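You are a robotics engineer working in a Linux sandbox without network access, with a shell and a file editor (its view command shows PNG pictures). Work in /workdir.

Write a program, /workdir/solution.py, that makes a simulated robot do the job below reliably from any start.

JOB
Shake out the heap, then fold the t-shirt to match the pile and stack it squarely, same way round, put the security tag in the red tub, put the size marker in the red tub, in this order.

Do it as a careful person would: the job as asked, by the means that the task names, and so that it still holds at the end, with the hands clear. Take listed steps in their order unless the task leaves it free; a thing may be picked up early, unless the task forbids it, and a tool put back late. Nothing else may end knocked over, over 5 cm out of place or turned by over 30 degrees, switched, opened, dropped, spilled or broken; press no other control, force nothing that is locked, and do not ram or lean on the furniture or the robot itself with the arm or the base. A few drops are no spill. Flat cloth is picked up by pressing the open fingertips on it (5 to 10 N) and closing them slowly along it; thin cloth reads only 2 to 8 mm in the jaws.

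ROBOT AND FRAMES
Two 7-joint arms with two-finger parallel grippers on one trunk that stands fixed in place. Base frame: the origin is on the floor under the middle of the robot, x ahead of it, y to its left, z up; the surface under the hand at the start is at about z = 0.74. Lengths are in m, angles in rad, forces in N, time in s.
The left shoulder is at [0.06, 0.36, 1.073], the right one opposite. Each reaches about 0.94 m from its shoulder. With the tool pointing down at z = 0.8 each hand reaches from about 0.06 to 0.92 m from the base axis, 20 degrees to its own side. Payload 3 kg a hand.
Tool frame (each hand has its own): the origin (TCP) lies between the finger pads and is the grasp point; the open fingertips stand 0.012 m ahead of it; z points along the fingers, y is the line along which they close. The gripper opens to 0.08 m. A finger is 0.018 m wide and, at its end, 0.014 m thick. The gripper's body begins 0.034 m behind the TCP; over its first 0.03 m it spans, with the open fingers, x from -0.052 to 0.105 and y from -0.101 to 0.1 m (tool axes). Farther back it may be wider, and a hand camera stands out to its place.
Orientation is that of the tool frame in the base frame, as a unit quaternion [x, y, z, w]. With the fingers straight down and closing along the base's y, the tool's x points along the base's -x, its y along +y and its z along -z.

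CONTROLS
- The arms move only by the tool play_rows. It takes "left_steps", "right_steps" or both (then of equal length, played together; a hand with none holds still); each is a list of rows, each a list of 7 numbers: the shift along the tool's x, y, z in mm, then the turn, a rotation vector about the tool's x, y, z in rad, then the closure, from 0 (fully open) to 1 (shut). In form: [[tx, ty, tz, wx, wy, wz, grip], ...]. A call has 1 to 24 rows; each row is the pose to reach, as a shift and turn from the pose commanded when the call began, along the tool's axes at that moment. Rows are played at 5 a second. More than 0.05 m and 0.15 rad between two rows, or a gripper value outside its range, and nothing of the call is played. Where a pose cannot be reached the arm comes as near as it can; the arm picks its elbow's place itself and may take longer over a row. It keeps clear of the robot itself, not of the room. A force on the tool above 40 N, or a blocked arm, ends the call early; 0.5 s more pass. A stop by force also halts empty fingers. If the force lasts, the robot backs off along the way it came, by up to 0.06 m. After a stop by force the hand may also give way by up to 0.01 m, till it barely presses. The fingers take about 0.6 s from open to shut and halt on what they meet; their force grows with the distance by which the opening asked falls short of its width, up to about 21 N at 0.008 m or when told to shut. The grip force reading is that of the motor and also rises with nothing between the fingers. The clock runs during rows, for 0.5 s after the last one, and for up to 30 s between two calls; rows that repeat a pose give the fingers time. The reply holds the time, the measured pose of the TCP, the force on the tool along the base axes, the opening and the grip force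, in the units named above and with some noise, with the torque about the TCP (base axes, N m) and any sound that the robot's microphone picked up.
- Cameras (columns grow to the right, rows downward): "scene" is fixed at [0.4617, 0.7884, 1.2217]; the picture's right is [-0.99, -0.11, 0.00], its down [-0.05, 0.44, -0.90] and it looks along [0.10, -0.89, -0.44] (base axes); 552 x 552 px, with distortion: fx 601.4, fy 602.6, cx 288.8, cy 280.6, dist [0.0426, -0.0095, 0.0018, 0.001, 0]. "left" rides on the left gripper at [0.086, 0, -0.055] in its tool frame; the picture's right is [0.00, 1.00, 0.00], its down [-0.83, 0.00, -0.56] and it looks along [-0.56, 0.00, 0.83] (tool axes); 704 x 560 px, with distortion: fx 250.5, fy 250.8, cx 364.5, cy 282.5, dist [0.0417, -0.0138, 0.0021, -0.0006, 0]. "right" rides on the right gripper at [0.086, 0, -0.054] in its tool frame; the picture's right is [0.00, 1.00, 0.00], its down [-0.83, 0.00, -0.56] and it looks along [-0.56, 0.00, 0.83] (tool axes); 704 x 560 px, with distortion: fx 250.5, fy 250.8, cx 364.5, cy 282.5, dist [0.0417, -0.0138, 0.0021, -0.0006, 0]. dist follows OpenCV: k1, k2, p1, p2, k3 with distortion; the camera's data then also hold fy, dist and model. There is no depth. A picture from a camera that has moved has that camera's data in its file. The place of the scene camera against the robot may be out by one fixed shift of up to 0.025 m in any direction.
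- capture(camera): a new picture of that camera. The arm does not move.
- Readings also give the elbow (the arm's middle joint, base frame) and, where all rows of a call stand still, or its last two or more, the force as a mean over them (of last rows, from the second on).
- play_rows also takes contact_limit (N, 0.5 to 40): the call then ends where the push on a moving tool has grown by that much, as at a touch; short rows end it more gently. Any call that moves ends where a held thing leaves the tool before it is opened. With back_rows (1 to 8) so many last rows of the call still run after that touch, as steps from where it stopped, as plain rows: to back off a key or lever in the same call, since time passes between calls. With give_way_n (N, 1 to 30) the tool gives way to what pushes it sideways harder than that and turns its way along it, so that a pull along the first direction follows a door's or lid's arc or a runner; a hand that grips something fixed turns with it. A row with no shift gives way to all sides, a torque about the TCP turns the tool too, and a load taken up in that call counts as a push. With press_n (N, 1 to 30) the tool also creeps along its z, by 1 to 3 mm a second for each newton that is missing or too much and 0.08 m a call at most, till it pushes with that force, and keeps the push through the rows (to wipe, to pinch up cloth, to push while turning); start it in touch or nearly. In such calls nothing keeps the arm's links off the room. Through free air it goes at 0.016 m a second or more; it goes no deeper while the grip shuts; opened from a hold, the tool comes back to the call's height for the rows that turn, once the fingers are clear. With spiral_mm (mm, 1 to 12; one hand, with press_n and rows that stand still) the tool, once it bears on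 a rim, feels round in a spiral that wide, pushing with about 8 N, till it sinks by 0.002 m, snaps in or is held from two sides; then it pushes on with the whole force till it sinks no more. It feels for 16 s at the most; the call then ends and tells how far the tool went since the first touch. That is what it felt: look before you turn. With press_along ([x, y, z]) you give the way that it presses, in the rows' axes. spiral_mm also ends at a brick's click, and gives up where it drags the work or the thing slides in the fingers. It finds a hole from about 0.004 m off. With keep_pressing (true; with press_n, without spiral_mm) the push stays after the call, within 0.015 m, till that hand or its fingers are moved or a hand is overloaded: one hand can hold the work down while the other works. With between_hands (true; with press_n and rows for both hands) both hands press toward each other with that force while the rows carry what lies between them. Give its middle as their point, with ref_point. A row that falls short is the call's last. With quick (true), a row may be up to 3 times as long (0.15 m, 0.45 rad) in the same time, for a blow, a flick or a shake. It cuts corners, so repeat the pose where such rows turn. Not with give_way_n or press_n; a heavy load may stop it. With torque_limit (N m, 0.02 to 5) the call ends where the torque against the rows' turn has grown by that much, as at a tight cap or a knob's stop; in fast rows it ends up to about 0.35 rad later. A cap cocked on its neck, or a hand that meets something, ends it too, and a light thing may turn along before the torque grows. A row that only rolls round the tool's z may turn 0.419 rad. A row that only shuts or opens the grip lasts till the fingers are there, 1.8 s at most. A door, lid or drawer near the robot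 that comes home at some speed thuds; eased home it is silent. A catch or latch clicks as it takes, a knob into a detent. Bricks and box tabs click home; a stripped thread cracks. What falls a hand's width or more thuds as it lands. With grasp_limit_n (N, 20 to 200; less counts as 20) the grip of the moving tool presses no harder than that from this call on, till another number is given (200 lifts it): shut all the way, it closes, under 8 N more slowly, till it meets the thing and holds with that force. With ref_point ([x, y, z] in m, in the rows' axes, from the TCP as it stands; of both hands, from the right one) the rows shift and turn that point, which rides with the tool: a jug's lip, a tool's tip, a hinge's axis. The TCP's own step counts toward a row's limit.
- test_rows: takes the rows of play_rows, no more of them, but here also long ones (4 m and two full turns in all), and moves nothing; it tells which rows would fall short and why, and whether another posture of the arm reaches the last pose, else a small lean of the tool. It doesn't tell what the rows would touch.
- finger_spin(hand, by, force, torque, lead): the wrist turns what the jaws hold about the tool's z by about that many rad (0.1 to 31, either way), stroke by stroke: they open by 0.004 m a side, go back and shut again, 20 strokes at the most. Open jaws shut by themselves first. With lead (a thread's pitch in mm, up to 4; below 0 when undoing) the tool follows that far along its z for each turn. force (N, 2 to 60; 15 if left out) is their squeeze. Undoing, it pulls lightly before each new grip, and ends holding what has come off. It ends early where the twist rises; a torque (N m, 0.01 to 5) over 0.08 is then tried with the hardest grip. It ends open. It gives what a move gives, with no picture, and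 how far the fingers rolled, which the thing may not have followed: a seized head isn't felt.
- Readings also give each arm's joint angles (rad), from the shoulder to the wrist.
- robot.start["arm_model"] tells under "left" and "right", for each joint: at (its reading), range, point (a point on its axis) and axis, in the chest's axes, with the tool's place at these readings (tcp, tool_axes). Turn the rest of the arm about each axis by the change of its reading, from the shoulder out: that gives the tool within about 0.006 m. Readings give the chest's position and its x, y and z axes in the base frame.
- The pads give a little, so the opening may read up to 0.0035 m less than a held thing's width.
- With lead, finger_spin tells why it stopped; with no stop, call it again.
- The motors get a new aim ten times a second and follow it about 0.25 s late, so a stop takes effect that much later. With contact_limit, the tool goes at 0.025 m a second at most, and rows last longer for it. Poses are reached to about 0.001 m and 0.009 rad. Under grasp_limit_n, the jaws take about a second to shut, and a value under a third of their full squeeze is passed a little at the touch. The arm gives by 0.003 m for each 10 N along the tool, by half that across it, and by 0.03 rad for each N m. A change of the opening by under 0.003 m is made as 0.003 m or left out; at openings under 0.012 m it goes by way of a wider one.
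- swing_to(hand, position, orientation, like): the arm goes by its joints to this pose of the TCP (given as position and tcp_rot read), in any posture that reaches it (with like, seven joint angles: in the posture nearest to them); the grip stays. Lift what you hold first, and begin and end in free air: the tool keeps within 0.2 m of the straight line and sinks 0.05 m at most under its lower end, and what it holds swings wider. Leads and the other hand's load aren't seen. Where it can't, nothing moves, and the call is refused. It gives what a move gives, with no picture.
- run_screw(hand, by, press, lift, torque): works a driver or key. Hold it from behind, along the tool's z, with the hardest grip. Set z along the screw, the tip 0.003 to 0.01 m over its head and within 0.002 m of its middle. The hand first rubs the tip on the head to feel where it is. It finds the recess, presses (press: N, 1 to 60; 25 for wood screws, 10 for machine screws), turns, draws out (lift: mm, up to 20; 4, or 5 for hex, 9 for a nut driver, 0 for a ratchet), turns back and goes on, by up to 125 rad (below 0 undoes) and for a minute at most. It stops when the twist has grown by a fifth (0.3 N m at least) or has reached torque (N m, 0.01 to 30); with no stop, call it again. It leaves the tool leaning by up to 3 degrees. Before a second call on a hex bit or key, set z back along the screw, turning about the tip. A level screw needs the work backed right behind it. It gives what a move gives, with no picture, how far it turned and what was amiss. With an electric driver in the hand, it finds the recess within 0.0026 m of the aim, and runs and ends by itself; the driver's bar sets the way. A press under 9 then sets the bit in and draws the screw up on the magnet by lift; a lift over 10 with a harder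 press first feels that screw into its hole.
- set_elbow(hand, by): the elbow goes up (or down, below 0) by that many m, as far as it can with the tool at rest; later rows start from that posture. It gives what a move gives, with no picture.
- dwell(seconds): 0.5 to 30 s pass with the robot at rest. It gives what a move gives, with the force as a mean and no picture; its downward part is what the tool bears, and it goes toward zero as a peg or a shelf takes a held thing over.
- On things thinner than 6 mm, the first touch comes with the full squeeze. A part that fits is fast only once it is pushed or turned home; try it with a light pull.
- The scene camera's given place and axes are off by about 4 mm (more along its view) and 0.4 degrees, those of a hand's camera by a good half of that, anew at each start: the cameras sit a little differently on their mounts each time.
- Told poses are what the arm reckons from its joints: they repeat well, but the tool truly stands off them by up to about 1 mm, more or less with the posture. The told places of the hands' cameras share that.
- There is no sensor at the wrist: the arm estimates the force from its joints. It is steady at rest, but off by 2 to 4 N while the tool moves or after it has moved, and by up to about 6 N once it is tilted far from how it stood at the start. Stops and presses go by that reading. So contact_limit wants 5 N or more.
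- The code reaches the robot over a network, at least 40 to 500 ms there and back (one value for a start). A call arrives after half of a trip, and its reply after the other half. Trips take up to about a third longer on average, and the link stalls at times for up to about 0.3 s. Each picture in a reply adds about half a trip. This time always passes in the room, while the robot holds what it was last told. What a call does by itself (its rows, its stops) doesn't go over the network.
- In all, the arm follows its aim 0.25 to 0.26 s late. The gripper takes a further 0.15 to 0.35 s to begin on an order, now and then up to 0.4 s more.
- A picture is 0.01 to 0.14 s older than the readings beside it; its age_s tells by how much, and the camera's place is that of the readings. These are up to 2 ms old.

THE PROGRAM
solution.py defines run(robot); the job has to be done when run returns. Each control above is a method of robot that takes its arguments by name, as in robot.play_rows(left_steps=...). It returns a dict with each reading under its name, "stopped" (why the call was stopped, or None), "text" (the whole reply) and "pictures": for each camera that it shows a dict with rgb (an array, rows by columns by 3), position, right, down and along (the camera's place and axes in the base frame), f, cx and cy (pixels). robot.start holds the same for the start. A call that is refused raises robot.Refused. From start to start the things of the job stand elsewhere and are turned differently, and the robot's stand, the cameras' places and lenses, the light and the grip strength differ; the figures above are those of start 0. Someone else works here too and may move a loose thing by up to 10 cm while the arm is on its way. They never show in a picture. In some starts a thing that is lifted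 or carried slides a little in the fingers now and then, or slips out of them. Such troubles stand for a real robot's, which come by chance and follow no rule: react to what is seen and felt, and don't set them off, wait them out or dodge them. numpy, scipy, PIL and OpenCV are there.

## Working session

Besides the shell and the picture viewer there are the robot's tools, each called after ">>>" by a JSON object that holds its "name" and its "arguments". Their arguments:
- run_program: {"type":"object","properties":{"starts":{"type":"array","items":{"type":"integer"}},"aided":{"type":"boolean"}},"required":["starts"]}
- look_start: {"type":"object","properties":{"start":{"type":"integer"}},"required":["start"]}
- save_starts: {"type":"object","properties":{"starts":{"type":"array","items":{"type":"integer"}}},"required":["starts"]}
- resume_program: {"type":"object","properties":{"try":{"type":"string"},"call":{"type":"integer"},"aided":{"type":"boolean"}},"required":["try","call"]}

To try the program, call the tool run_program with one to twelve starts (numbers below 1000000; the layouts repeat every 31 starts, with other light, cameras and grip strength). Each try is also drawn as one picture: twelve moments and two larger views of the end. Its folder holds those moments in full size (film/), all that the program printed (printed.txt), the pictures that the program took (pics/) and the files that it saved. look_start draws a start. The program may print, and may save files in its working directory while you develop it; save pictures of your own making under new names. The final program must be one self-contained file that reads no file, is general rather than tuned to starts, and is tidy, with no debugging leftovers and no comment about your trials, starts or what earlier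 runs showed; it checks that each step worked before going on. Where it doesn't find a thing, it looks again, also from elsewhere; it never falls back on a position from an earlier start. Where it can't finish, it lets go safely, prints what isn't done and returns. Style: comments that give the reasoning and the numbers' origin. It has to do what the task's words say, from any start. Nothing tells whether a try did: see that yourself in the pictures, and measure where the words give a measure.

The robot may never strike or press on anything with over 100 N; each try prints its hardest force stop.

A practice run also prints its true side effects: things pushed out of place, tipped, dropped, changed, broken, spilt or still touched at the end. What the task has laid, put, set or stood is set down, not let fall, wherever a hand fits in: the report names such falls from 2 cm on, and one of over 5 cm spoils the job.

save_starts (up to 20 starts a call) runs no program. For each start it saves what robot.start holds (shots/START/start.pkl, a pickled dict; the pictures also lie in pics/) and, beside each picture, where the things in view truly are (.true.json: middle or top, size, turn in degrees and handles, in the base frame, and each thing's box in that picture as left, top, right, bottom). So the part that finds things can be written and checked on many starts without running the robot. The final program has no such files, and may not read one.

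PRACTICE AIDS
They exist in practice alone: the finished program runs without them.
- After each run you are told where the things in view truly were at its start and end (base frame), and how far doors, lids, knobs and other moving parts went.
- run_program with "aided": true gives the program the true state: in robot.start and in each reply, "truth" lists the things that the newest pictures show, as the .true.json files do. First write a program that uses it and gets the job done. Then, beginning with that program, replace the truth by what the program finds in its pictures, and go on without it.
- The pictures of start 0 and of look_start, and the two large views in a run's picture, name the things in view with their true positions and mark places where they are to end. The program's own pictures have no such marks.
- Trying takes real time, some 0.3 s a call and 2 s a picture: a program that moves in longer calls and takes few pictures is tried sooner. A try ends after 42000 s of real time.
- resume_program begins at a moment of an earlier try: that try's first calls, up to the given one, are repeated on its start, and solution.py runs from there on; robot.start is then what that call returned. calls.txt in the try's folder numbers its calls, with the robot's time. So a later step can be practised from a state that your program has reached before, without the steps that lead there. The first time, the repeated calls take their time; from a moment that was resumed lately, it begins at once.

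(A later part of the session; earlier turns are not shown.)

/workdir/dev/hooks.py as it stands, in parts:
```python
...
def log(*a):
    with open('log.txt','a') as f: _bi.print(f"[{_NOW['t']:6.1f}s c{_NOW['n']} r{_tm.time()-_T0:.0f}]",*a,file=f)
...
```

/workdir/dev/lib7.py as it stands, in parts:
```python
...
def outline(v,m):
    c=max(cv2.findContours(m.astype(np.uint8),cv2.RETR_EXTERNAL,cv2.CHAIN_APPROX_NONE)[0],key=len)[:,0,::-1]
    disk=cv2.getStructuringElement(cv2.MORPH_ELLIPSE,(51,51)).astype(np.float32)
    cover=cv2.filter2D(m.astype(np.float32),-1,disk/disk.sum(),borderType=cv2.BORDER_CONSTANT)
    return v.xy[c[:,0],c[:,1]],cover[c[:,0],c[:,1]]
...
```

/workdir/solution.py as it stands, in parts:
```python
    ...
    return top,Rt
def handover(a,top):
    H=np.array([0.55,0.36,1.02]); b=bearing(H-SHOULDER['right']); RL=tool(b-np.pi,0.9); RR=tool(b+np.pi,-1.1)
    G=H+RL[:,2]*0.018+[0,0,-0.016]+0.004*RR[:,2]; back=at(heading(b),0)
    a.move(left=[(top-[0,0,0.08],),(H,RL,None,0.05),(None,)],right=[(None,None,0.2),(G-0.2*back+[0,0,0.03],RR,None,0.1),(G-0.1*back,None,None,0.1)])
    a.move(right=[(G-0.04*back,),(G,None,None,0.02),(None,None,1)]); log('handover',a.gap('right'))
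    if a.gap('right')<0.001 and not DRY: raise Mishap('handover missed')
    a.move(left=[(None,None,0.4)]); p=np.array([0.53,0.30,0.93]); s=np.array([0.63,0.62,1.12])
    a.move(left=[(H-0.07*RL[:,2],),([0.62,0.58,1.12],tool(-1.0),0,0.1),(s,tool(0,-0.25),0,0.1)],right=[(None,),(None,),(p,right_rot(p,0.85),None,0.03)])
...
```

View /workdir/dev/out.png

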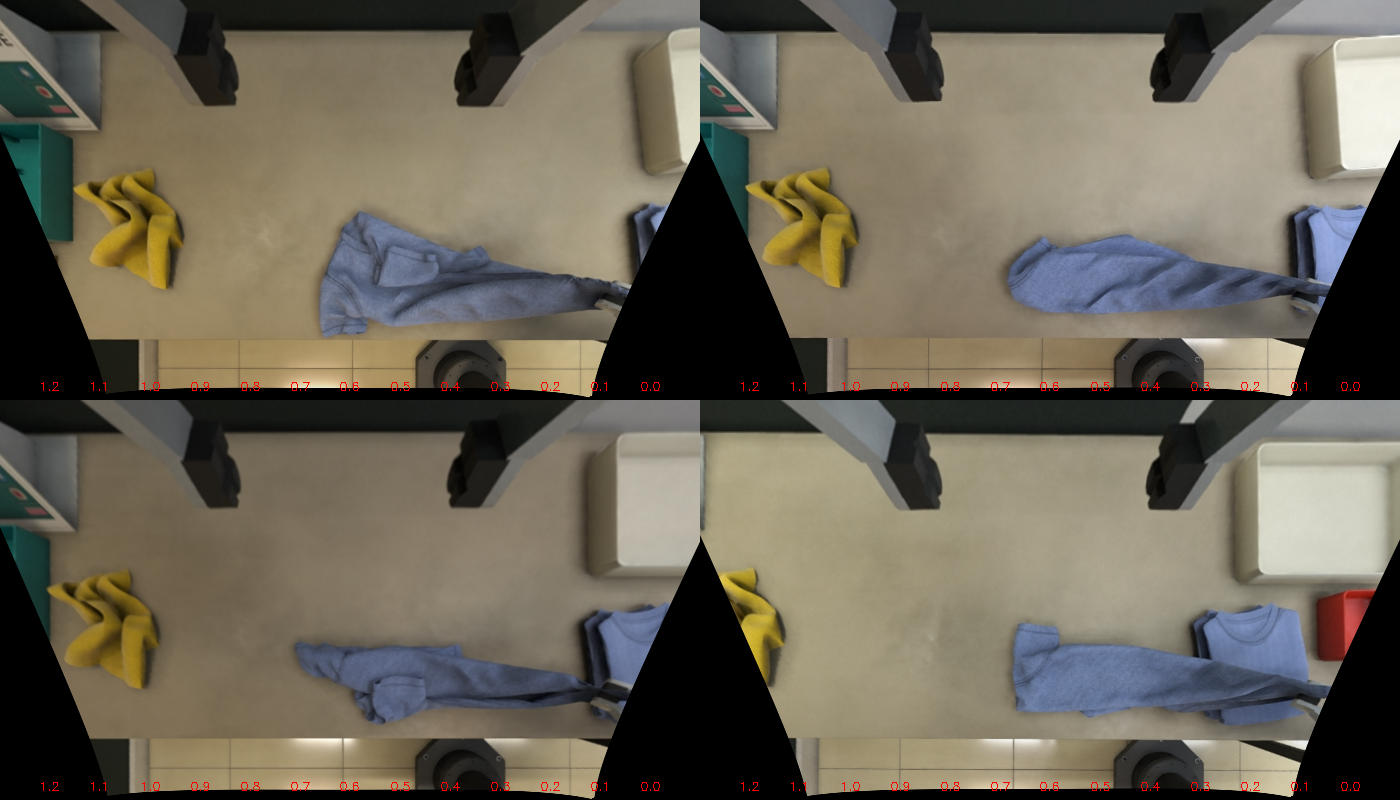

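```bash
mkdir -p /workdir/src && cd /workdir && cat > src/a_base.py <<'EOF'
import numpy as np
import cv2
from scipy.spatial.transform import Rotation

TABLE_Z = 0.74
TABLE_EDGE = 0.42
PILE_TOP = TABLE_Z + 0.042
SHOULDER = {"left": np.array([0.06, 0.36, 1.073]), "right": np.array([0.06, -0.36, 1.073])}
FINGERS_DOWN = np.diag([-1.0, 1.0, -1.0])
FULL_GAP = 0.08
OPEN, SHUT = 0.0, 1.0
UP = np.array([0.0, 0.0, 1.0])


class Mishap(Exception):
    """A step did not work; the text says what was seen or felt."""


def turn(vector):
    return Rotation.from_rotvec(vector).as_matrix()


def heading(angle):
    return np.array([np.cos(angle), np.sin(angle)])


def bearing(vector):
    return np.arctan2(vector[1], vector[0])


def left_of(direction):
    return np.array([-direction[1], direction[0]])


def wrap(angle):
    return (angle + np.pi) % (2 * np.pi) - np.pi


def length(vector):
    return np.linalg.norm(vector, axis=-1)


def unit(vector):
    return vector / length(vector)


def at(xy, z):
    return np.array([xy[0], xy[1], z])


def opening(gap):
    return 1 - gap / FULL_GAP


def tool(yaw=0.0, lean=0.0):
    return turn([0, 0, yaw]) @ turn([0, -lean, 0]) @ FINGERS_DOWN


def wrist_span(hand, position, rot):
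    flange = position - 0.207 * rot[:, 2] - SHOULDER[hand]
    along = flange @ rot[:, 2]
    return np.hypot(length(flange - along * rot[:, 2]) - 0.088, along)


def reaching(hand, position, rot):
    out = unit((position - SHOULDER[hand])[:2])
    for lean in np.arange(0, 1.01, 0.05):
        leaned = turn(lean * np.array([out[1], -out[0], 0])) @ rot
        if wrist_span(hand, position, leaned) < 0.70:
            break
    return leaned


def stretched_right(position, lean=None):
    if lean is None:
        lean = np.interp(position[2], [0.76, 0.8, 1.15], [0.65, 0.7, 1.15])
    return tool(bearing(position[:2] - SHOULDER["right"][:2]) + np.pi, -lean)


def left_yaw(xy, closing, later=0.0):
    middle = bearing(xy - SHOULDER["left"][:2]) - 0.78
    choices = bearing(closing) - np.pi / 2 + np.pi * np.arange(-3, 4)
    return min(choices, key=lambda yaw: max(abs(yaw - middle), abs(yaw + later + 0.7)))


class Arms:
    def __init__(self, robot):
        self.robot = robot
        self.state = dict(robot.start)
        self.grip = {hand: float(np.clip(opening(self.gap(hand)), 0, 1)) for hand in SHOULDER}

    def position(self, hand):
        return np.array(self.state[hand + "_position"], float)

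    def rotation(self, hand):
        return Rotation.from_quat(self.state[hand + "_tcp_rot"]).as_matrix()

    def gap(self, hand):
        return self.state[hand + "_finger_gap"]

    def call(self, control, **arguments):
        try:
            reply = getattr(self.robot, control)(**arguments)
        except self.robot.Refused as refusal:
            raise Mishap(f"{control} was refused: {refusal}")
        self.state.update(reply)
        return reply

    def look(self, camera):
        return self.call("capture", camera=camera)["pictures"][camera]

    def swing(self, hand, position, rot, like):
        self.call("swing_to", hand=hand, position=list(map(float, position)),
                  orientation=list(map(float, Rotation.from_matrix(rot).as_quat())), like=like)

    def subdivided(self, poses, scale):
        last = {hand: (self.position(hand), self.rotation(hand)) for hand in poses}
        tracks = {hand: [] for hand in poses}
        for row in zip(*poses.values()):
            spins = {h: Rotation.from_matrix(last[h][1].T @ r).as_rotvec() for h, (_, r, _) in zip(poses, row)}
            size = max(max(length(p - last[h][0]) / 0.0495, length(spins[h]) / 0.145)
                       for h, (p, _, _) in zip(poses, row))
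            parts = max(1, int(np.ceil(size / scale)))
            for hand, (p, r, g) in zip(poses, row):
                p0, r0 = last[hand]
                tracks[hand] += [(p0 + (p - p0) * k / parts, r0 @ turn(spins[hand] * k / parts), g)
                                 for k in range(1, parts + 1)]
                last[hand] = (p, r)
        return tracks

    def play(self, poses, **options):
        poses = self.subdivided(poses, 3 if options.get("quick") else 1)
        for first in range(0, len(next(iter(poses.values()))), 24):
            parts = {hand: track[first:first + 24] for hand, track in poses.items()}
            steps = {}
            for hand, part in parts.items():
                p0, r0 = self.position(hand), self.rotation(hand)
                steps[hand + "_steps"] = [
                    [*map(float, 1000 * r0.T @ (p - p0)),
                     *map(float, Rotation.from_matrix(r0.T @ r).as_rotvec()), float(g)] for p, r, g in part]
                self.grip[hand] = part[-1][2]
            stopped = self.call("play_rows", **steps, **options)["stopped"]
            if stopped and "contact_limit" in options:
                return
            if stopped:
                raise Mishap(stopped)
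            for hand, part in parts.items():
                p, r, _ = part[-1]
                askew = Rotation.from_matrix(r.T @ self.rotation(hand)).magnitude()
                if "press_n" not in options and (length(p - self.position(hand)) > 0.025 or askew > 0.2):
                    raise Mishap(f"the {hand} hand fell short")

    def move(self, **routes):
        now = {hand: (self.position(hand), self.rotation(hand), self.grip[hand]) for hand in routes}
        tracks = {hand: [] for hand in routes}
        quick = False
        for leg in zip(*routes.values()):
            goals, rows = {}, 1
            for hand, stop in zip(routes, leg):
                p, r, g, pace = (list(stop) + [None] * 4)[:4]
                p0, r0, g0 = now[hand]
                p = p0 if p is None else np.asarray(p, float)
                r = r0 if r is None else r
                pace = pace or 0.045
                quick |= pace > 0.048
                spin = Rotation.from_matrix(r0.T @ r).as_rotvec()
                goals[hand] = (p, r, g0 if g is None else g, spin)
                rows = max(rows, int(np.ceil(length(p - p0) / pace)),
                           int(np.ceil(length(spin) / max(0.13, 2.9 * pace))))
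            for hand, (p, r, g, spin) in goals.items():
                p0, r0, _ = now[hand]
                tracks[hand] += [(p0 + (p - p0) * k / rows, r0 @ turn(spin * k / rows), g)
                                 for k in range(1, rows + 1)]
                now[hand] = (p, r, g)
        self.play(tracks, **({"quick": True} if quick else {}))

EOF
cat > src/b_vision.py <<'EOF'

def project(picture, points):
    offset = np.asarray(points, float) - picture["position"]
    depth = offset @ picture["along"]
    x = offset @ picture["right"] / np.maximum(depth, 1e-3)
    y = offset @ picture["down"] / np.maximum(depth, 1e-3)
    k1, k2, p1, p2, k3 = picture["dist"]
    r2 = np.minimum(x * x + y * y, 3.6)
    radial = 1 + k1 * r2 + k2 * r2 ** 2 + k3 * r2 ** 3
    u = picture["f"] * (x * radial + 2 * p1 * x * y + p2 * (r2 + 2 * x * x)) + picture["cx"]
    v = picture["fy"] * (y * radial + p1 * (r2 + 2 * y * y) + 2 * p2 * x * y) + picture["cy"]
    return np.where(((depth > 0.01) & (r2 < 3.6))[..., None], np.stack([u, v], -1), -1e4)


class TopView:
    def __init__(self, picture, centre, half, z=TABLE_Z + 0.004, cell=0.002, angle=0.0):
        self.cell = cell
        self.axes = np.array([heading(angle), left_of(heading(angle))])
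        steps = [np.arange(-h, h, cell) for h in half]
        self.xy = centre + np.stack(np.meshgrid(*steps, indexing="ij"), -1) @ self.axes
        points = np.concatenate([self.xy, np.full(self.xy.shape[:2] + (1,), z)], -1)
        uv = project(picture, points).astype(np.float32)
        self.rgb = cv2.remap(picture["rgb"], uv[..., 0], uv[..., 1], cv2.INTER_LINEAR).astype(np.float32)

    def channels(self):
        return np.moveaxis(cv2.GaussianBlur(self.rgb, (0, 0), 0.7), -1, 0)

    def blue(self):
        r, g, b = self.channels()
        return ((b - r) / (b + r + 20) > 0.03) & (b > 1.08 * g)

    def region(self, corners):
        cells = (corners - self.xy[0, 0]) @ self.axes.T / self.cell
        mask = np.zeros(self.xy.shape[:2], np.uint8)
        return cv2.fillConvexPoly(mask, cv2.convexHull(np.round(cells[:, ::-1]).astype(np.int32)), 1) > 0

    def blobs(self, mask, least):
        mask = cv2.morphologyEx(mask.astype(np.uint8), cv2.MORPH_OPEN, np.ones((3, 3), np.uint8))
        count, labels, stats, _ = cv2.connectedComponentsWithStats(mask)
        order = sorted(range(1, count), key=lambda k: -stats[k, cv2.CC_STAT_AREA])
        return [labels == k for k in order if stats[k, cv2.CC_STAT_AREA] * self.cell ** 2 >= least]


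class Box:
    def __init__(self, points):
        centre, size, degrees = cv2.minAreaRect(points.astype(np.float32))
        self.centre = np.array(centre)
        along = heading(np.radians(degrees) + (np.pi / 2 if size[1] > size[0] else 0))
        self.along = along if along[0] >= 0 else -along
        self.across = left_of(self.along)
        self.long, self.wide = max(size), min(size)

    def corners(self, margin=0.0):
        return np.array([self.centre + i * (self.long / 2 + margin) * self.along
                         + j * (self.wide / 2 + margin) * self.across for i in (-1, 1) for j in (-1, 1)])

    def outside(self, points):
        offset = points - self.centre
        return np.maximum(abs(offset @ self.along) - self.long / 2, abs(offset @ self.across) - self.wide / 2)


def find_pile(picture):
    view = TopView(picture, np.array([0.62, 0.1]), (0.3, 0.45), PILE_TOP)
    best, best_fill = None, 0.85
    for blob in view.blobs(view.blue(), 0.03):
        box = Box(view.xy[blob])
        fill = blob.sum() * view.cell ** 2 / (box.long * box.wide)
        if fill > best_fill and box.long < 0.28:
            best, best_fill = box, fill
    return best


BODY = np.array([[0, 0.144], [0.253, 0.152], [0.393, 0.133], [0.43, 0.05], [0.415, 0]])
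SLEEVE = np.array([[0.253, 0.152], [0.24, 0.193], [0.333, 0.24], [0.393, 0.133]])


class Cloth:
    def __init__(self, picture, pile, z=TABLE_Z + 0.004):
        self.view = view = TopView(picture, np.array([0.62, 0.45]), (0.36, 0.55), z)
        eye = np.array(picture["position"])
        rim = pile.corners(0.018)
        seen_at = [eye[:2] + (rim - eye[:2]) * (eye[2] - z) / (eye[2] - h) for h in (TABLE_Z, PILE_TOP)]
        self.on_pile = view.region(np.vstack(seen_at))
        blobs = view.blobs(view.blue() & ~self.on_pile, 0.004)
        if not blobs:
            raise Mishap("the shirt is not in view")
        self.mask = blobs[0]
        self.points = view.xy[self.mask]
        self.area = len(self.points) * view.cell ** 2
        contours = cv2.findContours(self.mask.astype(np.uint8), cv2.RETR_EXTERNAL, cv2.CHAIN_APPROX_NONE)[0]
        columns, rows = max(contours, key=len)[:, 0].T
        disk = cv2.getStructuringElement(cv2.MORPH_ELLIPSE, (51, 51)).astype(np.float32)
        cover = cv2.filter2D(self.mask.astype(np.float32), -1, disk / disk.sum(), borderType=cv2.BORDER_CONSTANT)
        cut = cv2.dilate(self.on_pile.astype(np.uint8), np.ones((7, 7), np.uint8))[rows, columns] > 0
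        self.outline = view.xy[rows, columns][~cut]
        self.cover = cover[rows, columns][~cut]

    def best(self, score):
        return self.outline[np.argmax(score)]

    def corner(self, direction):
        return self.best(self.outline @ unit(direction) - 0.05 * self.cover)

    def inward(self, point):
        return unit(self.points[length(self.points - point) < 0.05].mean(0) - point)


class Fit:
    def __init__(self, cloth, angles):
        cell = 2 * cloth.view.cell
        xy = cloth.view.xy[::2, ::2]
        known = (~cloth.on_pile[::2, ::2] & (xy[..., 0] > TABLE_EDGE + 0.005)).astype(np.float32)
        covered = cloth.mask[::2, ::2] * known
        bare = known - covered
        best = np.inf
        for angle in angles:
            axes = np.array([heading(angle), left_of(heading(angle))])
            body, sleeves = np.zeros((2, 171, 171), np.float32)
            for side in (1, -1):
                for shape, image in ((np.vstack([BODY, [0, 0]]), body), (SLEEVE, sleeves)):
                    cells = (shape * [1, side] - [0.215, 0]) @ axes / cell + 85
                    cv2.fillPoly(image, [np.round(16 * cells[:, ::-1]).astype(np.int32)], 1, shift=4)
            sleeves *= 1 - body
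            missing = cv2.filter2D(bare, -1, body + 0.15 * sleeves, borderType=cv2.BORDER_CONSTANT)
            stray = covered.sum() - cv2.filter2D(covered, -1, body + sleeves, borderType=cv2.BORDER_CONSTANT)
            cost = (missing + stray) / body.sum()
            if cost.min() < best:
                best = cost.min()
                self.up, self.side = axes
                self.hem = xy.reshape(-1, 2)[cost.argmin()] - 0.215 * self.up
        self.misfit = best

    def point(self, up, side=0.0):
        return self.hem + up * self.up + side * self.side


def neck_seams(picture, neck, up, z=TABLE_Z + 0.006):
    view = TopView(picture, neck, (0.13, 0.1), z, 0.001, bearing(up))
    blue = view.blue()
    light = cv2.GaussianBlur(np.log(view.rgb.sum(-1) + 30), (0, 0), 1.0)
    dark = cv2.morphologyEx(light, cv2.MORPH_BLACKHAT, np.ones((9, 1), np.uint8))
    dark *= cv2.erode(blue.astype(np.uint8), np.ones((9, 9), np.uint8))
    rows = np.arange(len(blue))[:, None]
    depth = np.where(blue, rows, 0).max(0) - rows
    offsets = np.arange(-36, 37, 4)
    front = back = 0.0
    for bend in (0.006, 0.009, 0.012, 0.015, 0.019):
        for tilt in (-0.36, -0.24, -0.12, 0, 0.12, 0.24, 0.36):
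            along = [np.roll(dark, (-round(bend * d * d + tilt * d), -d), (0, 1)) for d in offsets]
            seam = np.percentile(along, 30, axis=0)[:, 45:-45]
            near = depth[:, 45:-45]
            back = max(back, seam[(near > 8) & (near < 26)].max(initial=0))
            if bend > 0.008:
                front = max(front, seam[(near > 31) & (near < 70)].max(initial=0))
    return front, back

EOF
cat > dev/t_vis.py <<'EOF'
import sys,glob,pickle,time
exec(open('/workdir/src/a_base.py').read()+open('/workdir/src/b_vision.py').read())
load=lambda f:pickle.load(open(f,'rb'))
def truth(p,name):
    t=[t for t in p['truth'] if t['name']==name and 'centre' in t]; return max(t,key=lambda t:t['centre'][2]) if t else None
def pile_of(c,yaw):
    e=heading(np.radians(yaw+90)); return Box(np.array([np.array(c)+i*0.1145*e+j*0.0945*left_of(e) for i in(-1,1) for j in(-1,1)]))
if __name__=='__main__':
    pile=pile_of([0.567,0.143],-88)
    for f in sorted(glob.glob('runs/013_start4/p*_left.pkl'))+['runs/014_start4/p01_left.pkl','runs/016_start4/p02_left.pkl','runs/017_start4/p02_left.pkl']+sorted(glob.glob('runs/018_start4/p*_left.pkl')):
        p=load(f); t=truth(p,'blue t-shirt'); C=np.array(t['own_corners'])[:,:2]; N=np.array(t['neck'][:2]); v=unit(N-C[:2].mean(0))
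        t0=time.time(); c=Cloth(p,pile); F=Fit(c,bearing(v)+np.arange(-0.3,0.31,0.03)); t1=time.time()
        print(f[5:8],f[-12:-9],t['lies_open'],'area',round(c.area,3),'misfit',round(float(F.misfit),3),'neck err',(F.point(0.41)-N).round(3),'ang',round(wrap(bearing(F.up)-bearing(v)),2),'seams',np.round(neck_seams(p,N,v),3),round(t1-t0,2),round(time.time()-t1,2))
EOF
python3 dev/t_vis.py
```

```text
013 p05 0.71 area 0.104 misfit 0.024 neck err [-0.008 -0.   ] ang 0.03 seams [0.061 0.03 ] 0.25 0.44
013 p06 0.83 area 0.125 misfit 0.052 neck err [-0.016  0.014] ang 0.03 seams [0.036 0.016] 0.22 0.42
014 p01 0.82 area 0.117 misfit 0.029 neck err [-0.054  0.002] ang -0.0 seams [0.012 0.009] 0.24 0.42
016 p02 0.94 area 0.142 misfit 0.039 neck err [ 0.01 -0.01] ang -0.0 seams [0.014 0.07 ] 0.22 0.44
017 p02 0.94 area 0.143 misfit 0.035 neck err [ 0.008 -0.008] ang -0.0 seams [0.011 0.054] 0.22 0.48
018 p01 0.92 area 0.137 misfit 0.038 neck err [-0.008 -0.008] ang -0.0 seams [0.019 0.008] 0.25 0.5
018 p02 0.95 area 0.143 misfit 0.03 neck err [ 0.005 -0.008] ang -0.0 seams [0.012 0.045] 0.29 0.54
018 p03 0.85 area 0.129 misfit 0.074 neck err [-0.015  0.015] ang -0.06 seams [0.011 0.021] 0.26 0.47
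018 p04 0.63 area 0.094 misfit 0.308 neck err [-0.019  0.066] ang -0.12 seams [0.025 0.006] 0.26 0.38
018 p05 0.68 area 0.102 misfit 0.234 neck err [0.047 0.084] ang -0.24 seams [0.004 0.007] 0.29 0.53
018 p06 0.7 area 0.107 misfit 0.23 neck err [-0.018  0.062] ang 0.06 seams [0.044 0.02 ] 0.29 0.5
```

```bash
cd /workdir && cat > src/c_job.py <<'EOF'

STATION = np.array([0.44, 0.41])
STRIP_HALF = 0.089


class Line:
    def __init__(self, far, near):
        self.far = np.array(far)
        self.inward = unit(np.array(near) - self.far)
        self.across = left_of(-self.inward)

    def point(self, run, width=0.0):
        return self.far + run * self.inward + width * self.across


TOWARD = Line([0.675, 0.31], STATION)
AWAY = Line([0.70, 0.25], [0.31, 0.445])
AWAY_WIDE = Line([0.745, 0.185], [0.35, 0.30])


class Job:
    def __init__(self, robot):
        self.arms = Arms(robot)
        self.pile = None
        self.left_turn = 0.0

    # ---- looking ----

    def picture_from(self, position, lean=-0.25):
        here = self.arms.position("left")
        rise = [(at(here, max(here[2], 0.85)),)] * int(here[2] < 0.85)
        self.arms.move(left=rise + [(position, reaching("left", position, tool(0, lean)), OPEN, 0.1)])
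        return self.arms.look("left")

    def survey(self, y=0.55):
        return Cloth(self.picture_from(np.array([0.66, y, 1.12])), self.pile)

    def locate_pile(self):
        guesses = [self.pile.centre] if self.pile else []
        for guess in guesses + [np.array([0.58, y]) for y in (0.1, 0.25, -0.05)]:
            for _ in range(2):
                picture = self.picture_from(at(guess + [0.07, 0], 1.07))
                pile = find_pile(picture)
                if pile is None:
                    break
                if length(pile.centre - guess) < 0.04:
                    self.pile = pile
                    log("pile", pile.centre.round(3), round(bearing(pile.along), 3), round(pile.long, 3), round(pile.wide, 3), T_pile())  #dev
                    return picture
                guess = pile.centre
        raise Mishap("the pile was not found")

    def pile_left(self):
        return self.pile.corners()[:, 1].max()

    # ---- single moves ----

    def park_right(self):
        self.arms.swing("right", [0.45, -0.28, 1.05], FINGERS_DOWN, [0, 0, 0, 2.2, 0, 0.95, 0])

    def ready_right(self):
        position = np.array([0.42, 0.2, 0.98])
        self.arms.swing("right", position, stretched_right(position, 0.6), [0.9, 0.6, 0, 1.8, -0.3, 0.3, -2.7])

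    def pinch(self, hand, xy, rot, gap, floor=TABLE_Z):
        arms, grip, back = self.arms, opening(gap), -rot[:, 2]
        edge = 0.009 * np.sign(np.round(rot[2, 0], 2)) * rot[:, 0]
        touch = at(xy, floor + 0.004) + 0.012 * back + edge
        arms.move(**{hand: [(touch + 0.1 * back, rot, grip, 0.1), (touch + 0.025 * back,),
                            (touch + 0.007 * back, None, None, 0.012)]})
        here = arms.position(hand)
        arms.play({hand: [(here, rot, grip)] * 3 + [(here, rot, SHUT)]}, press_n=7,
                  press_along=list(map(float, rot.T @ -UP)))
        log("pinch", hand[0], T_what(xy), f"g{arms.gap(hand) * 1000:.1f}")  #dev
        if DRY: return True  #dev
        return 0.001 < arms.gap(hand) < 0.02

    def pinch_left(self, xy, closing, gap=0.04, later=0.0, floor=TABLE_Z):
        yaw = left_yaw(xy, closing, later)
        self.left_turn = yaw + later
        rot = tool(yaw)
        if wrist_span("left", at(xy, floor + 0.015), rot) > 0.708:
            rot = tool(yaw, 0.3 * np.sign(heading(yaw) @ (xy - SHOULDER["left"][:2])))
        return self.pinch("left", xy, rot, gap, floor)

    def pinch_right(self, xy, gap=0.04):
        return self.pinch("right", xy, stretched_right(at(xy, 0), 0.6), gap)

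    def stroke(self, xy, shift, spin=0.0, gap=0.03, closing=None):
        arms, grip = self.arms, opening(gap)
        yaw = left_yaw(xy, left_of(shift) if closing is None else closing, spin)
        arms.move(left=[(at(xy, 0.85), tool(yaw), grip, 0.1), (at(xy, 0.775),), (at(xy, 0.759), None, None, 0.012)])
        z = arms.position("left")[2]
        shares = np.linspace(0, 1, int(length(shift) / 0.015) + 2)
        arms.play({"left": [(at(xy + k * shift, z), tool(yaw + k * spin), grip) for k in [0, *shares]]}, press_n=4)
        log("stroke", xy.round(2), shift.round(2), round(spin, 2))  #dev

    def pinch_outline(self, choose, cloth=None, hold=None):
        """Pinch, with the left hand, the point of the outline that `choose` picks."""
        for attempt in range(4):
            cloth = cloth or self.survey()
            point = choose(cloth)
            inward = cloth.inward(point)
            if point[0] < TABLE_EDGE + 0.004 and attempt < 2:
                on_table = cloth.points[cloth.points[:, 0] > TABLE_EDGE + 0.03]
                if len(on_table):
                    self.stroke(on_table[length(on_table - point).argmin()], np.array([0.08, 0.0]))
                    cloth = None
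                    continue
            later = 0.0
            if hold is not None:
                later = wrap(bearing(hold) - bearing(point - self.arms.position("right")[:2]))
            if self.pinch_left(point + (0.014 + 0.004 * attempt) * inward, inward, later=later):
                return point
            self.arms.move(left=[(None, None, 0.4)])
            cloth = None
        raise Mishap("the cloth could not be pinched")

    def shake(self, xy, drop):
        top = at(xy, TABLE_Z + drop + 0.07)
        rot = reaching("left", top, tool(-0.6))
        self.arms.move(left=[(self.arms.position("left") + 0.15 * UP, None, None, 0.05), (top, rot, None, 0.08)])
        self.arms.play({"left": [(top + dz * UP, rot, SHUT) for dz in (-0.1, -0.1, 0.02, 0.02, -0.1, -0.1, 0, 0, 0, 0)]},
                       quick=True)
        self.check_hold("left")

    def check_hold(self, *hands):
        if DRY: return  #dev
        for hand in hands:
            if self.arms.gap(hand) < 0.0008:
                raise Mishap(f"the shirt slipped from the {hand} hand")

    def shake_and_trail(self, drop):
        start = np.array([0.58, min(self.pile_left() + 0.1, 0.36)])
        self.shake(start + [0, 0.04], drop)
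        end = at(start + (drop + 0.03) * unit(np.array([0.15, 1.0])), 0.77)
        self.arms.move(left=[(self.arms.position("left") - 0.08 * UP,),
                             (end - [0, 0.03, 0], reaching("left", end, tool(-0.6)), None, 0.06), (end,),
                             (None, None, 0.35)])
        return end[:2]

    def hand_over(self):
        arms = self.arms
        meet = np.array([0.55, 0.36, 0.975])
        out = unit(meet[:2] - SHOULDER["right"][:2])
        giving, taking = tool(bearing(out) - np.pi, 0.9), stretched_right(meet, 1.1)
        grasp = meet + 0.018 * giving[:, 2] - 0.016 * UP + 0.004 * taking[:, 2]
        back = -at(out, 0)
        arms.move(left=[(meet, giving, None, 0.05), (None,)],
                  right=[(grasp + 0.2 * back + 0.03 * UP, taking, 0.2, 0.05), (grasp + 0.1 * back, None, None, 0.1)])
        arms.move(right=[(grasp + 0.04 * back,), (grasp, None, None, 0.02), (None, None, SHUT)])
        log("handover", f"g{arms.gap('right') * 1000:.1f}")  #dev
        self.check_hold("right")
        arms.move(left=[(None, None, 0.4)])
        arms.move(left=[(meet - 0.07 * giving[:, 2],), ([0.63, 0.56, 1.1], tool(-1.0), OPEN, 0.1)])

    def move_right(self, position, pace=0.03):
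        position = np.array(position)
        self.arms.move(right=[(position, stretched_right(position), None, pace)])

    # ---- the shirt between both hands ----

    def pair_pose(self, line, run, z, width):
        right, left = at(line.point(run), z), at(line.point(run, width), z)
        return (right, stretched_right(right), SHUT), (left, reaching("left", left, tool(self.left_turn)), SHUT)

    def pair_to(self, line, width, *stops, pace=0.045):
        poses = [self.pair_pose(line, run, z, width) for run, z in stops]
        self.arms.move(right=[(*right, pace) for right, _ in poses], left=[(*left, pace) for _, left in poses])

    def pull_taut(self, known):
        """Lift the shirt by both hands and part them till it is taut. Returns the width to hold it at."""
        arms = self.arms
        start = min(known, 0.36) - 0.02
        right, left = self.pair_pose(AWAY, 0.22, 1.19, start)
        lifted = {hand: at(arms.position(hand), max(arms.position(hand)[2], 0.88)) for hand in SHOULDER}
        arms.move(right=[(lifted["right"], None, None, 0.06), (*right, 0.06)],
                  left=[(lifted["left"], None, None, 0.06), (*left, 0.06)])
        if DRY: return known  #dev
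        widths = np.arange(start + 0.005, min(start + 0.24, 0.43), 0.005)
        arms.play({"left": [self.pair_pose(AWAY, 0.22, 1.19, w)[1] for w in widths]}, contact_limit=5)
        width = length(arms.position("left") - arms.position("right"))
        log("taut", round(start, 2), round(width, 3))  #dev
        self.check_hold("left", "right")
        return width - 0.012

    def lay(self, line, width, runs, heights):
        shares = np.linspace(0, 1, 14)[1:]
        self.pair_to(line, width, *[(np.interp(k, (0, 1), runs), np.interp(k ** 1.25, (0, 1), heights)) for k in shares],
                     pace=0.048)

    def release(self, **wipes):
        arms = self.arms
        arms.move(**{hand: [(None, None, 0.72)] for hand in wipes})
        ends = {hand: arms.position(hand) + at(wipe, 0) for hand, wipe in wipes.items()}
        arms.move(**{hand: [(end, None, None, 0.012), (end - 0.09 * arms.rotation(hand)[:, 2],)]
                     for hand, end in ends.items()})

    def put_down_left(self, wipe):
        here = self.arms.position("left")
        rot = reaching("left", at(here, 0.77), tool(self.left_turn))
        self.arms.move(left=[(at(here, 0.768 + 0.1 * np.hypot(*rot[:2, 2])), rot, None, 0.03)])
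        self.release(left=wipe)

    def lay_toward(self, width, run, z):
        self.pair_to(TOWARD, width, *[(0, 1.18)] * 3)
        self.lay(TOWARD, width, (0, run), (1.18, z))

    def lay_hem_near(self, width):
        self.lay_toward(width, 0.35, 0.86)
        station = length(STATION - TOWARD.far)
        self.pair_to(TOWARD, width, (0.25, 0.91), (0.13, 0.905), (0.17, 0.85), (station - 0.012, 0.77), pace=0.035)
        self.release(left=0.03 * TOWARD.inward, right=0.03 * TOWARD.inward)
        self.ready_right()

    def lay_hem_far(self, width):
        self.pair_to(AWAY, width, (0.45, 1.18), (0.45, 1.18), (0.45, 1.18), (0.43, 1.08))
        self.lay(AWAY, width, (0.43, 0.012), (1.08, 0.802))
        lowest = 0.78 if self.pile_left() < 0.22 else 0.802
        right, _ = self.pair_pose(AWAY, 0.012, lowest, width)
        _, left = self.pair_pose(AWAY, -0.015, 0.768, width)
        self.arms.move(right=[(*right, 0.02)], left=[(*left, 0.02)])
        self.release(left=-0.03 * AWAY.inward, right=0.025 * heading(-0.9))
        self.move_right([0.55, 0.05, 0.98], 0.07)
        self.park_right()

    def lay_wide(self, width):
        self.pair_to(AWAY_WIDE, width, (0.43, 1.19), (0.43, 1.19), (0.43, 1.19), (0.41, 1.05))
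        self.lay(AWAY_WIDE, width, (0.41, 0.06), (1.05, 0.85))
        end = at(AWAY_WIDE.far, 0.83)
        self.arms.move(right=[(end, stretched_right(end), None, 0.03)])
        self.put_down_left(0.02 * AWAY_WIDE.across)

    # ---- step 1: shake out and open out ----

    def lift_heap(self):
        for z in (0.812, 0.79, 0.77):
            picture = self.picture_from(np.array([0.72, self.pile.centre[1] + 0.3, 1.1]))
            centre = Cloth(picture, self.pile, 0.785).points.mean(0)
            log("heap", centre.round(3), T_shirt())  #dev
            self.arms.move(left=[(at(centre, 0.9), reaching("left", at(centre, 0.9), tool()), 0.3, 0.1),
                                 (at(centre, z), None, None, 0.03), (None, None, SHUT)])
            if self.arms.gap("left") > 0.001:
                return
            self.arms.move(left=[(None, None, 0.3)])
        raise Mishap("the heap could not be gripped")

    def take_corner(self, released):
        self.pinch_outline(lambda cloth: cloth.best(-cloth.cover - (length(cloth.outline - released) < 0.1)))
        released = self.shake_and_trail(0.47)
        self.pinch_outline(lambda cloth: cloth.best(length(cloth.outline - released) - 0.1 * cloth.cover))
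        self.ready_right()
        self.shake(np.array([0.63, 0.68]), 0.47)
        self.arms.move(left=[(self.arms.position("left") - 0.08 * UP,)])
        self.hand_over()
        self.move_right([0.54, 0.3, 0.93])

    def find_hem(self):
        """Returns whether the collar end has been laid out for a look."""
        held = self.arms.position("right")[:2]
        choose = lambda cloth: cloth.best(np.where(cloth.outline[:, 1] > 0.42,
                                                   length(cloth.outline - held) - 0.1 * cloth.cover, -1))
        cloth = None
        for _ in range(5):
            point = self.pinch_outline(choose, cloth, AWAY.across)
            right = self.arms.position("right")
            width = self.pull_taut(length(at(point, TABLE_Z) - right) - 0.05)
            if width < 0.29:
                self.lay_hem_near(width)
                return True
            if width < 0.38:
                self.lay_toward(width, 0.39, 0.81)
                self.put_down_left(0.02 * TOWARD.across)
                way = -TOWARD.inward - 0.9 * TOWARD.across
            else:
                self.lay_wide(width)
                way = AWAY_WIDE.inward - 0.15 * AWAY_WIDE.across
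            cloth = self.survey()
            log("area", round(cloth.area, 3))  #dev
            if width >= 0.38 and cloth.area > 0.108:
                self.release(right=np.zeros(2))
                self.ready_right()
                return False
            choose = lambda cloth, way=way: cloth.corner(way)
        raise Mishap("the hem was not found")

    def hem_corners(self, cloth):
        return [cloth.corner(TOWARD.inward + side * 0.8 * TOWARD.across) for side in (-1, 1)]

    def front_is_up(self, cloth):
        right, left = self.hem_corners(cloth)
        up = -TOWARD.inward
        middle = cloth.points[abs((cloth.points - (right + left) / 2) @ TOWARD.across) < 0.02]
        if not len(middle):
            return None
        neck = middle[np.argmax(middle @ up)] - 0.02 * up
        front, back = neck_seams(self.picture_from(at(neck + [0.04, 0], 0.92)), neck, up)
        log("seams", round(front, 3), round(back, 3), neck.round(3), T_face())  #dev
        if front > 0.04:
            return True
        return False if back > 0.04 else None

    def take_hem(self, cloth):
        for _ in range(4):
            right, left = self.hem_corners(cloth)
            across = unit(left - right)
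            up = -left_of(across)
            spot = right + 0.013 * up + 0.012 * across
            if (length(spot - SHOULDER["right"][:2]) > 0.866 or spot[0] < TABLE_EDGE + 0.01
                    or spot[1] < self.pile_left() + 0.095):
                start = right + 0.035 * cloth.inward(right)
                self.stroke(start, STATION - spot)
            elif self.pinch_right(spot, 0.036):
                break
            else:
                self.release(right=np.zeros(2))
            cloth = self.survey()
        else:
            raise Mishap("the right hem corner could not be pinched")
        later = wrap(bearing(AWAY.across) - bearing(across))
        if not self.pinch_left(left + 0.013 * up - 0.012 * across, up, 0.036, later):
            self.arms.move(left=[(None, None, 0.4)])
            self.pinch_outline(lambda cloth: self.hem_corners(cloth)[1], None, AWAY.across)
        return self.pull_taut(0.23)

    def cross_hem(self, cloth):
        right, _ = self.hem_corners(cloth)
        self.pinch_outline(lambda cloth: self.hem_corners(cloth)[1], cloth)
        self.arms.move(left=[(at(self.arms.position("left"), 0.82),), (at(right + [0.18, 0.1], 0.9),)])
        self.hand_over()
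        self.move_right([0.63, 0.28, 0.87])
        self.pinch_outline(lambda cloth: cloth.best(np.where(length(cloth.outline - right) < 0.12,
                                                             cloth.outline @ heading(2.75), -9)), None, AWAY.across)
        return self.pull_taut(0.2)

    def lay_face_down(self, collar_shows):
        doubts = 0
        for _ in range(5):
            cloth = self.survey()
            front = self.front_is_up(cloth) if collar_shows else None
            doubts += collar_shows and front is None
            if doubts > 1:
                break
            width = self.cross_hem(cloth) if front is False else self.take_hem(cloth)
            if width > 0.3:
                raise Mishap("the hands do not hold the hem")
            if front:
                return self.lay_hem_far(width)
            self.lay_hem_near(width)
            collar_shows = True
        raise Mishap("the collar was not found")

    # ---- step 2: fold ----

    def fitted(self):
        cloth = self.survey(0.5)
        fit = Fit(cloth, np.pi + np.arange(-0.7, 0.4, 0.025))
        log("fit", round(float(fit.misfit), 3), fit.point(0.415).round(3), round(wrap(bearing(fit.up) - np.pi), 2), "area", round(cloth.area, 3))  #dev
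        if fit.misfit > 0.2:
            raise Mishap("the shirt does not lie flat")
        return cloth, fit

    def draw_onto_table(self):
        neck = np.array([0.437, max(0.5, self.pile_left() + 0.26)])
        hem = neck + 0.415 * heading(-0.1)
        smoothed = 0
        for _ in range(7):
            cloth, fit = self.fitted()
            error = neck - fit.point(0.415)
            corners = [cloth.corner(side * fit.side - fit.up) for side in (-1, 1)]
            if error[0] > 0.015 or length(hem - fit.hem) > 0.07:
                spin = 0.7 * wrap(bearing(neck - hem) - bearing(fit.up))
                self.stroke(fit.point(0.04), hem - fit.hem, spin, FULL_GAP, fit.side)
            elif error[1] > 0.015:
                sleeve = cloth.corner(-fit.side + 0.3 * fit.up)
                self.stroke(sleeve + 0.03 * cloth.inward(sleeve), np.array([max(error[0], 0), error[1] + 0.01]))
            elif smoothed < 2 and (fit.misfit > 0.05 or length(corners[0] - corners[1]) < 0.275):
                corner = corners[smoothed]
                outward = unit(corner - fit.point(0.1))
                self.stroke(corner - 0.028 * outward, 0.025 * outward)
                smoothed += 1
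            else:
                break
        return cloth, fit

    def turn_flap(self, edge, out, travel, height):
        grasp = edge - 0.009 * out
        if not self.pinch_left(grasp, out, 0.03):
            return self.arms.move(left=[(None, None, 0.5)])
        z = self.arms.position("left")[2]
        angles = np.linspace(0, np.pi, max(7, int(length(travel) / 0.018)))[1:]
        arc = [at(grasp + travel * (1 - np.cos(a)) / 2, z + (0.768 - z) * a / np.pi + height * np.sin(a)) for a in angles]
        self.arms.move(left=[(point,) for point in arc])
        self.release(left=-min(0.05, 0.4 * length(travel) + 0.01) * out)

    def fold_sides(self, cloth, fit):
        for side in (1, -1):
            out = side * fit.side
            for _ in range(4):
                up = (cloth.outline - fit.hem) @ fit.up
                beyond = (cloth.outline - fit.hem) @ out - STRIP_HALF
                log("profile", side, [int(1000 * beyond[abs(up - h) < 0.015].max(initial=-0.1)) for h in (0.03, 0.1, 0.2, 0.28, 0.33, 0.38)])  #dev
                sleeve = np.argmax(np.where((up > 0.27) & (up < 0.32), beyond, -1))
                upper = np.argmax(np.where(up > 0.2, beyond, -1))
                lower = np.argmax(np.where((up > 0.025) & (up < 0.06), beyond, -1))
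                if beyond[sleeve] > 0.095:
                    depth = beyond[sleeve]
                    self.turn_flap(cloth.outline[sleeve], out, 0.042 * fit.up - (2 * depth - 0.069) * out, 0.55 * depth - 0.006)
                elif beyond[upper] > 0.024:
                    pick = sleeve if beyond[sleeve] > beyond[upper] - 0.015 else upper
                    depth = beyond[pick]
                    self.turn_flap(cloth.outline[pick], out, 0.01 * fit.up - (2 * depth - 0.025) * out, 0.5 * depth + 0.01)
                elif beyond[lower] > 0.024:
                    depth = beyond[lower]
                    self.turn_flap(cloth.outline[lower], out, -(2 * depth - 0.025) * out, 0.4 * depth + 0.005)
                else:
                    break
                cloth = self.survey(0.5)
            else:
                raise Mishap("a side could not be folded in")
        return cloth

    def shoulders(self, cloth):
        strip = Box(cloth.points)
        along = (cloth.outline - strip.centre) @ strip.along
        across = (cloth.outline - strip.centre) @ strip.across
        band = across[abs(along - along.min() - 0.075) < 0.025]
        spots = [cloth.best(np.where(abs(across - a) < 0.004, -along, -9)) + 0.014 * strip.along
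                 for a in (band.min() + 0.018, band.max() - 0.018)]
        log("strip", round(strip.long, 3), round(strip.wide, 3), round(np.ptp(band), 3), spots[0].round(3))  #dev
        return strip, *spots

    def take_shoulders(self):
        self.locate_pile()
        self.ready_right()
        for _ in range(5):
            strip, right, left = self.shoulders(self.survey(0.5))
            if (length(right - SHOULDER["right"][:2]) > 0.866 or min(right[0], left[0]) < TABLE_EDGE + 0.008
                    or right[1] < self.pile_left() + 0.095):
                shift = STATION - [0, 0.005] - right
                shift[0] = max(shift[0], TABLE_EDGE + 0.015 - left[0])
                spin = -(shift @ strip.across) / 0.38
                self.stroke((right + left) / 2 + 0.09 * strip.along, shift - 0.09 * -spin * strip.across, spin, FULL_GAP, strip.along)
            elif self.pinch_right(right):
                break
            else:
                self.release(right=np.zeros(2))
        else:
            raise Mishap("the right shoulder could not be pinched")
        later = bearing(self.pile.along) - bearing(strip.along)
        for deeper in (0, 0.008):
            if self.pinch_left(left + deeper * strip.along, strip.along, later=later):
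                return
            self.release(left=np.zeros(2))
        raise Mishap("the left shoulder could not be pinched")

    def lay_on_pile(self):
        arms, pile = self.arms, self.pile
        right, left = arms.position("right")[:2], arms.position("left")[:2]
        width, middle, facing = length(left - right), (left + right) / 2, bearing(left - right) - np.pi / 2
        rots = {hand: arms.rotation(hand) for hand in SHOULDER}

        def carry(*stops):
            routes = {"left": [], "right": []}
            for xy, z, angle, pace in stops:
                for hand, side in (("left", 1), ("right", -1)):
                    position = at(xy + side * width / 2 * left_of(heading(angle)), z)
                    rot = reaching(hand, position, turn((angle - facing) * UP) @ rots[hand])
                    routes[hand].append((position, rot, None, pace))
            arms.move(**routes)

        def over_pile(along, above, pace=0.025):
            return pile.centre + along * pile.along, PILE_TOP + above, bearing(pile.along), pace

        carry((middle, 0.79, facing, 0.02), (middle + [0.04, -0.015], 0.95, facing, 0.04),
              (middle + [0.07, -0.09], 1.23, facing, 0.04), *[over_pile(0.075, 0.455, 0.03)] * 7)
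        self.check_hold("left", "right")
        T_snap(arms, "hang")  #dev
        carry(over_pile(0.055, 0.428, 0.02), over_pile(-0.14, 0.22))
        T_snap(arms, "half")  #dev
        carry(over_pile(-0.05, 0.183), over_pile(0.03, 0.113), over_pile(0.078, 0.04, 0.02), over_pile(0.078, 0.04))
        self.release(left=0.05 * pile.along, right=0.05 * pile.along)
        arms.move(right=[(arms.position("right") + [-0.05, -0.12, 0.05],)])
        self.park_right()

    def let_go(self):
        arms = self.arms
        for hand, spot in (("right", [0.5, 0.36, 0.84]), ("left", [0.6, 0.62, 0.8])):
            if arms.grip[hand] > 0.9 and arms.gap(hand) > 0.0008:
                spot = np.array(spot)
                rot = stretched_right(spot) if hand == "right" else tool(-0.6)
                arms.move(**{hand: [(at(arms.position(hand), max(arms.position(hand)[2], 0.86)),), (spot, rot)]})
        for hand in SHOULDER:
            arms.move(**{hand: [(None, None, 0.3), (at(arms.position(hand), max(arms.position(hand)[2], 0.93)),)]})
        self.park_right()
        arms.swing("left", [0.66, 0.55, 1.12], tool(0, -0.25), [-0.2, 0.5, -0.2, 1.2, 0, 1.7, -0.4])

    def fold_and_stack(self):
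        for attempt in range(ATTEMPTS):
            try:
                released = np.zeros(2)
                if attempt == 0:
                    self.lift_heap()
                    released = self.shake_and_trail(0.33)
                self.take_corner(released)
                self.lay_face_down(self.find_hem())
                self.fold_sides(*self.draw_onto_table())
                self.take_shoulders()
                self.lay_on_pile()
                self.picture_from(at(self.pile.centre + [0.07, 0], 1.07))
                T_snap(self.arms, "end")  #dev
                return True
            except Mishap as mishap:
                log("MISHAP", mishap)  #dev
                self.let_go()
        return False


def run(robot):
    job = Job(robot)
    job.park_right()
    job.locate_pile()
    job.fold_and_stack()
EOF
cat > src/z_dev.py <<'EOF'


# ---- development hooks (not part of the final program) ----
import pickle as _pk, time as _tm, builtins as _bi
_T0=_tm.time(); _NOW={'t':0.0,'n':0,'truth':None,'shirt':None,'pile':None}
def log(*a):
    with open('log.txt','a') as f: _bi.print(f"[{_NOW['t']:6.1f}s c{_NOW['n']} r{_tm.time()-_T0:.0f}]",*a,file=f)
def _thing(name):
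    t=[t for t in (_NOW['truth'] or []) if t['name']==name and 'centre' in t]
    return max(t,key=lambda t:t['centre'][2]) if t else None
def T_pile():
    t=_thing('folded blue t-shirt'); return t and (t['centre'][:2],round(np.radians(t['yaw']+90),3))
def T_shirt(): return _NOW['shirt'] and _NOW['shirt']['centre']
def _C(): t=_NOW['shirt']; return np.array(t['own_corners']+[t['neck']])[:,:2]
def T_what(p):
    if not _NOW['shirt']: return '?'
    D=length(_C()-p); o=np.argsort(D)
    return '/'.join(f"{['h0','h1','s2','s3','n'][k]}:{int(D[k]*100)}" for k in o[:3] if k==o[0] or D[k]<0.08)
def T_face():
    if not _NOW['shirt']: return '?'
    C=_C(); v=C[4]-C[:2].mean(0); return ('h0-left' if left_of(v)@(C[0]-C[1])>0 else 'h0-right')+f" neck {C[4]}"
def T_snap(arms,txt):
    arms.look('scene'); t=_thing('blue t-shirt'); log(txt,t and {k:t[k] for k in (('own_corners','neck','corners','top_z') if txt=='end' else ('own_corners',))})
class _Spy:
    def __init__(s,robot): s._r=robot; s.start=robot.start; s.Refused=robot.Refused; s._k=0; _NOW['truth']=robot.start.get('truth'); _NOW['shirt']=_thing('blue t-shirt')
    def __getattr__(s,name):
        fn=getattr(s._r,name)
        def call(**kw):
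            r=fn(**kw); _NOW['t']=r.get('time',_NOW['t']); _NOW['n']+=1
            if name=='capture':
                s._k+=1; cam=kw['camera']; _NOW['truth']=r.get('truth'); t=_thing('blue t-shirt'); _NOW['shirt']=t or _NOW['shirt']
                _pk.dump(dict(r['pictures'][cam],truth=r.get('truth'),state={k:v for k,v in r.items() if k not in('pictures','truth','text')}),open(f'p{s._k:02d}_{cam}.pkl','wb'))
                log('picture',s._k,cam,*([f"open {t['lies_open']} top {t['top_z']}"] if t else []))
            elif name in('play_rows','swing_to'):
                o={k:v for k,v in kw.items() if not k.endswith('_steps') and k not in('press_along','orientation','like','position')}
                with open('moves.txt','a') as f:
                    _bi.print(_NOW['n'],r['time'],o,*[f"| {h[0]} n{len(kw.get(h+'_steps',''))} {r[h+'_position']} gap {r[h+'_finger_gap']} F {r[h+'_contact_force']} q {r[h+'_joint angles']}" for h in('left','right') if h+'_steps' in kw or kw.get('hand')==h],file=f)
                    extra=[l for l in r['text'].split('\n') if not l.startswith(('left_','right_','time','chest')) and 'allow a turn' not in l]
                    if extra: _bi.print('     ',extra,file=f)
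                if r['stopped']: log('STOP',r['stopped'][:110])
            return r
        return call
_run=run
def run(robot):
    import traceback
    try: _run(_Spy(robot))
    except Exception: log(traceback.format_exc()); _bi.print('EXC',traceback.format_exc()[-250:])
EOF
cat > src/dry.py <<'EOF'

DRY=True; ATTEMPTS=1
def run(robot):
    # the motions alone, with the heap left where it is only in starts where it is out of the way: raise the table
    global TABLE_Z
    job=Job(robot); a=job.arms
    def step(name,f,*x):
        try: f(*x); log('ok',name)
        except Mishap as m: log('FAIL',name,m)
    job.park_right(); job.locate_pile()
    job.lift_heap(); job.shake(np.array([0.6,0.5]),0.3); a.move(left=[([0.72,0.72,0.95],tool(-0.6)),([0.86,0.72,0.8],tool(-0.3,0.5)),(None,None,0.2)])
    job.survey(); job.ready_right(); step('shake',job.shake,np.array([0.63,0.68]),0.47); step('ho',job.hand_over); job.move_right([0.54,0.3,0.93])
    job.survey(); job.pinch_left(np.array([0.55,0.66]),np.array([0,1.]),later=-0.3); step('taut',job.pull_taut,0.42); step('wide',job.lay_wide,0.42)
    job.survey(); job.pinch_left(np.array([0.46,0.45]),np.array([1,0.]),later=-1.3); step('taut',job.pull_taut,0.33); step('toward',job.lay_toward,0.33,0.39,0.81); step('put',job.put_down_left,0.02*TOWARD.across)
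    job.survey(); job.pinch_left(np.array([0.58,0.37]),np.array([-1,0.3]),later=1.3); step('taut',job.pull_taut,0.26); step('near',job.lay_hem_near,0.26)
    job.survey(); job.picture_from(at([0.78,0.45],0.92)); job.pinch_left(np.array([0.55,0.66]),np.array([0.4,-1])); a.move(left=[(at(a.position('left'),0.82),),(at(STATION+[0.18,0.1],0.9),)]); step('ho',job.hand_over); job.move_right([0.63,0.28,0.87])
    job.survey(); step('pinchA',job.pinch_left,STATION,np.array([1,-0.3]),0.04,-1.3); step('taut',job.pull_taut,0.26); step('near',job.lay_hem_near,0.26)
    job.survey(); step('pr',job.pinch_right,STATION); job.pinch_left(np.array([0.55,0.66]),np.array([1,-0.4])); step('taut',job.pull_taut,0.26); step('far',job.lay_hem_far,0.26)
    job.locate_pile(); job.ready_right(); job.survey(0.5); step('pr',job.pinch_right,STATION); job.pinch_left(np.array([0.44,0.555]),np.array([1,0.])); step('pile',job.lay_on_pile); step('letgo',job.let_go)
EOF
cat > mk.sh <<'EOF'
#!/bin/bash
# mk.sh [extra files] : development build
cd /workdir; (cat src/a_base.py src/b_vision.py src/c_job.py; [ -f src/d_small.py ] && cat src/d_small.py; echo; echo "DRY=False; ATTEMPTS=${ATTEMPTS:-2}"; cat /dev/null "$@" src/z_dev.py) > solution.py; python3 -c "import solution"
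EOF
chmod +x mk.sh; ./mk.sh src/dry.py
```

```text
(no output)
```

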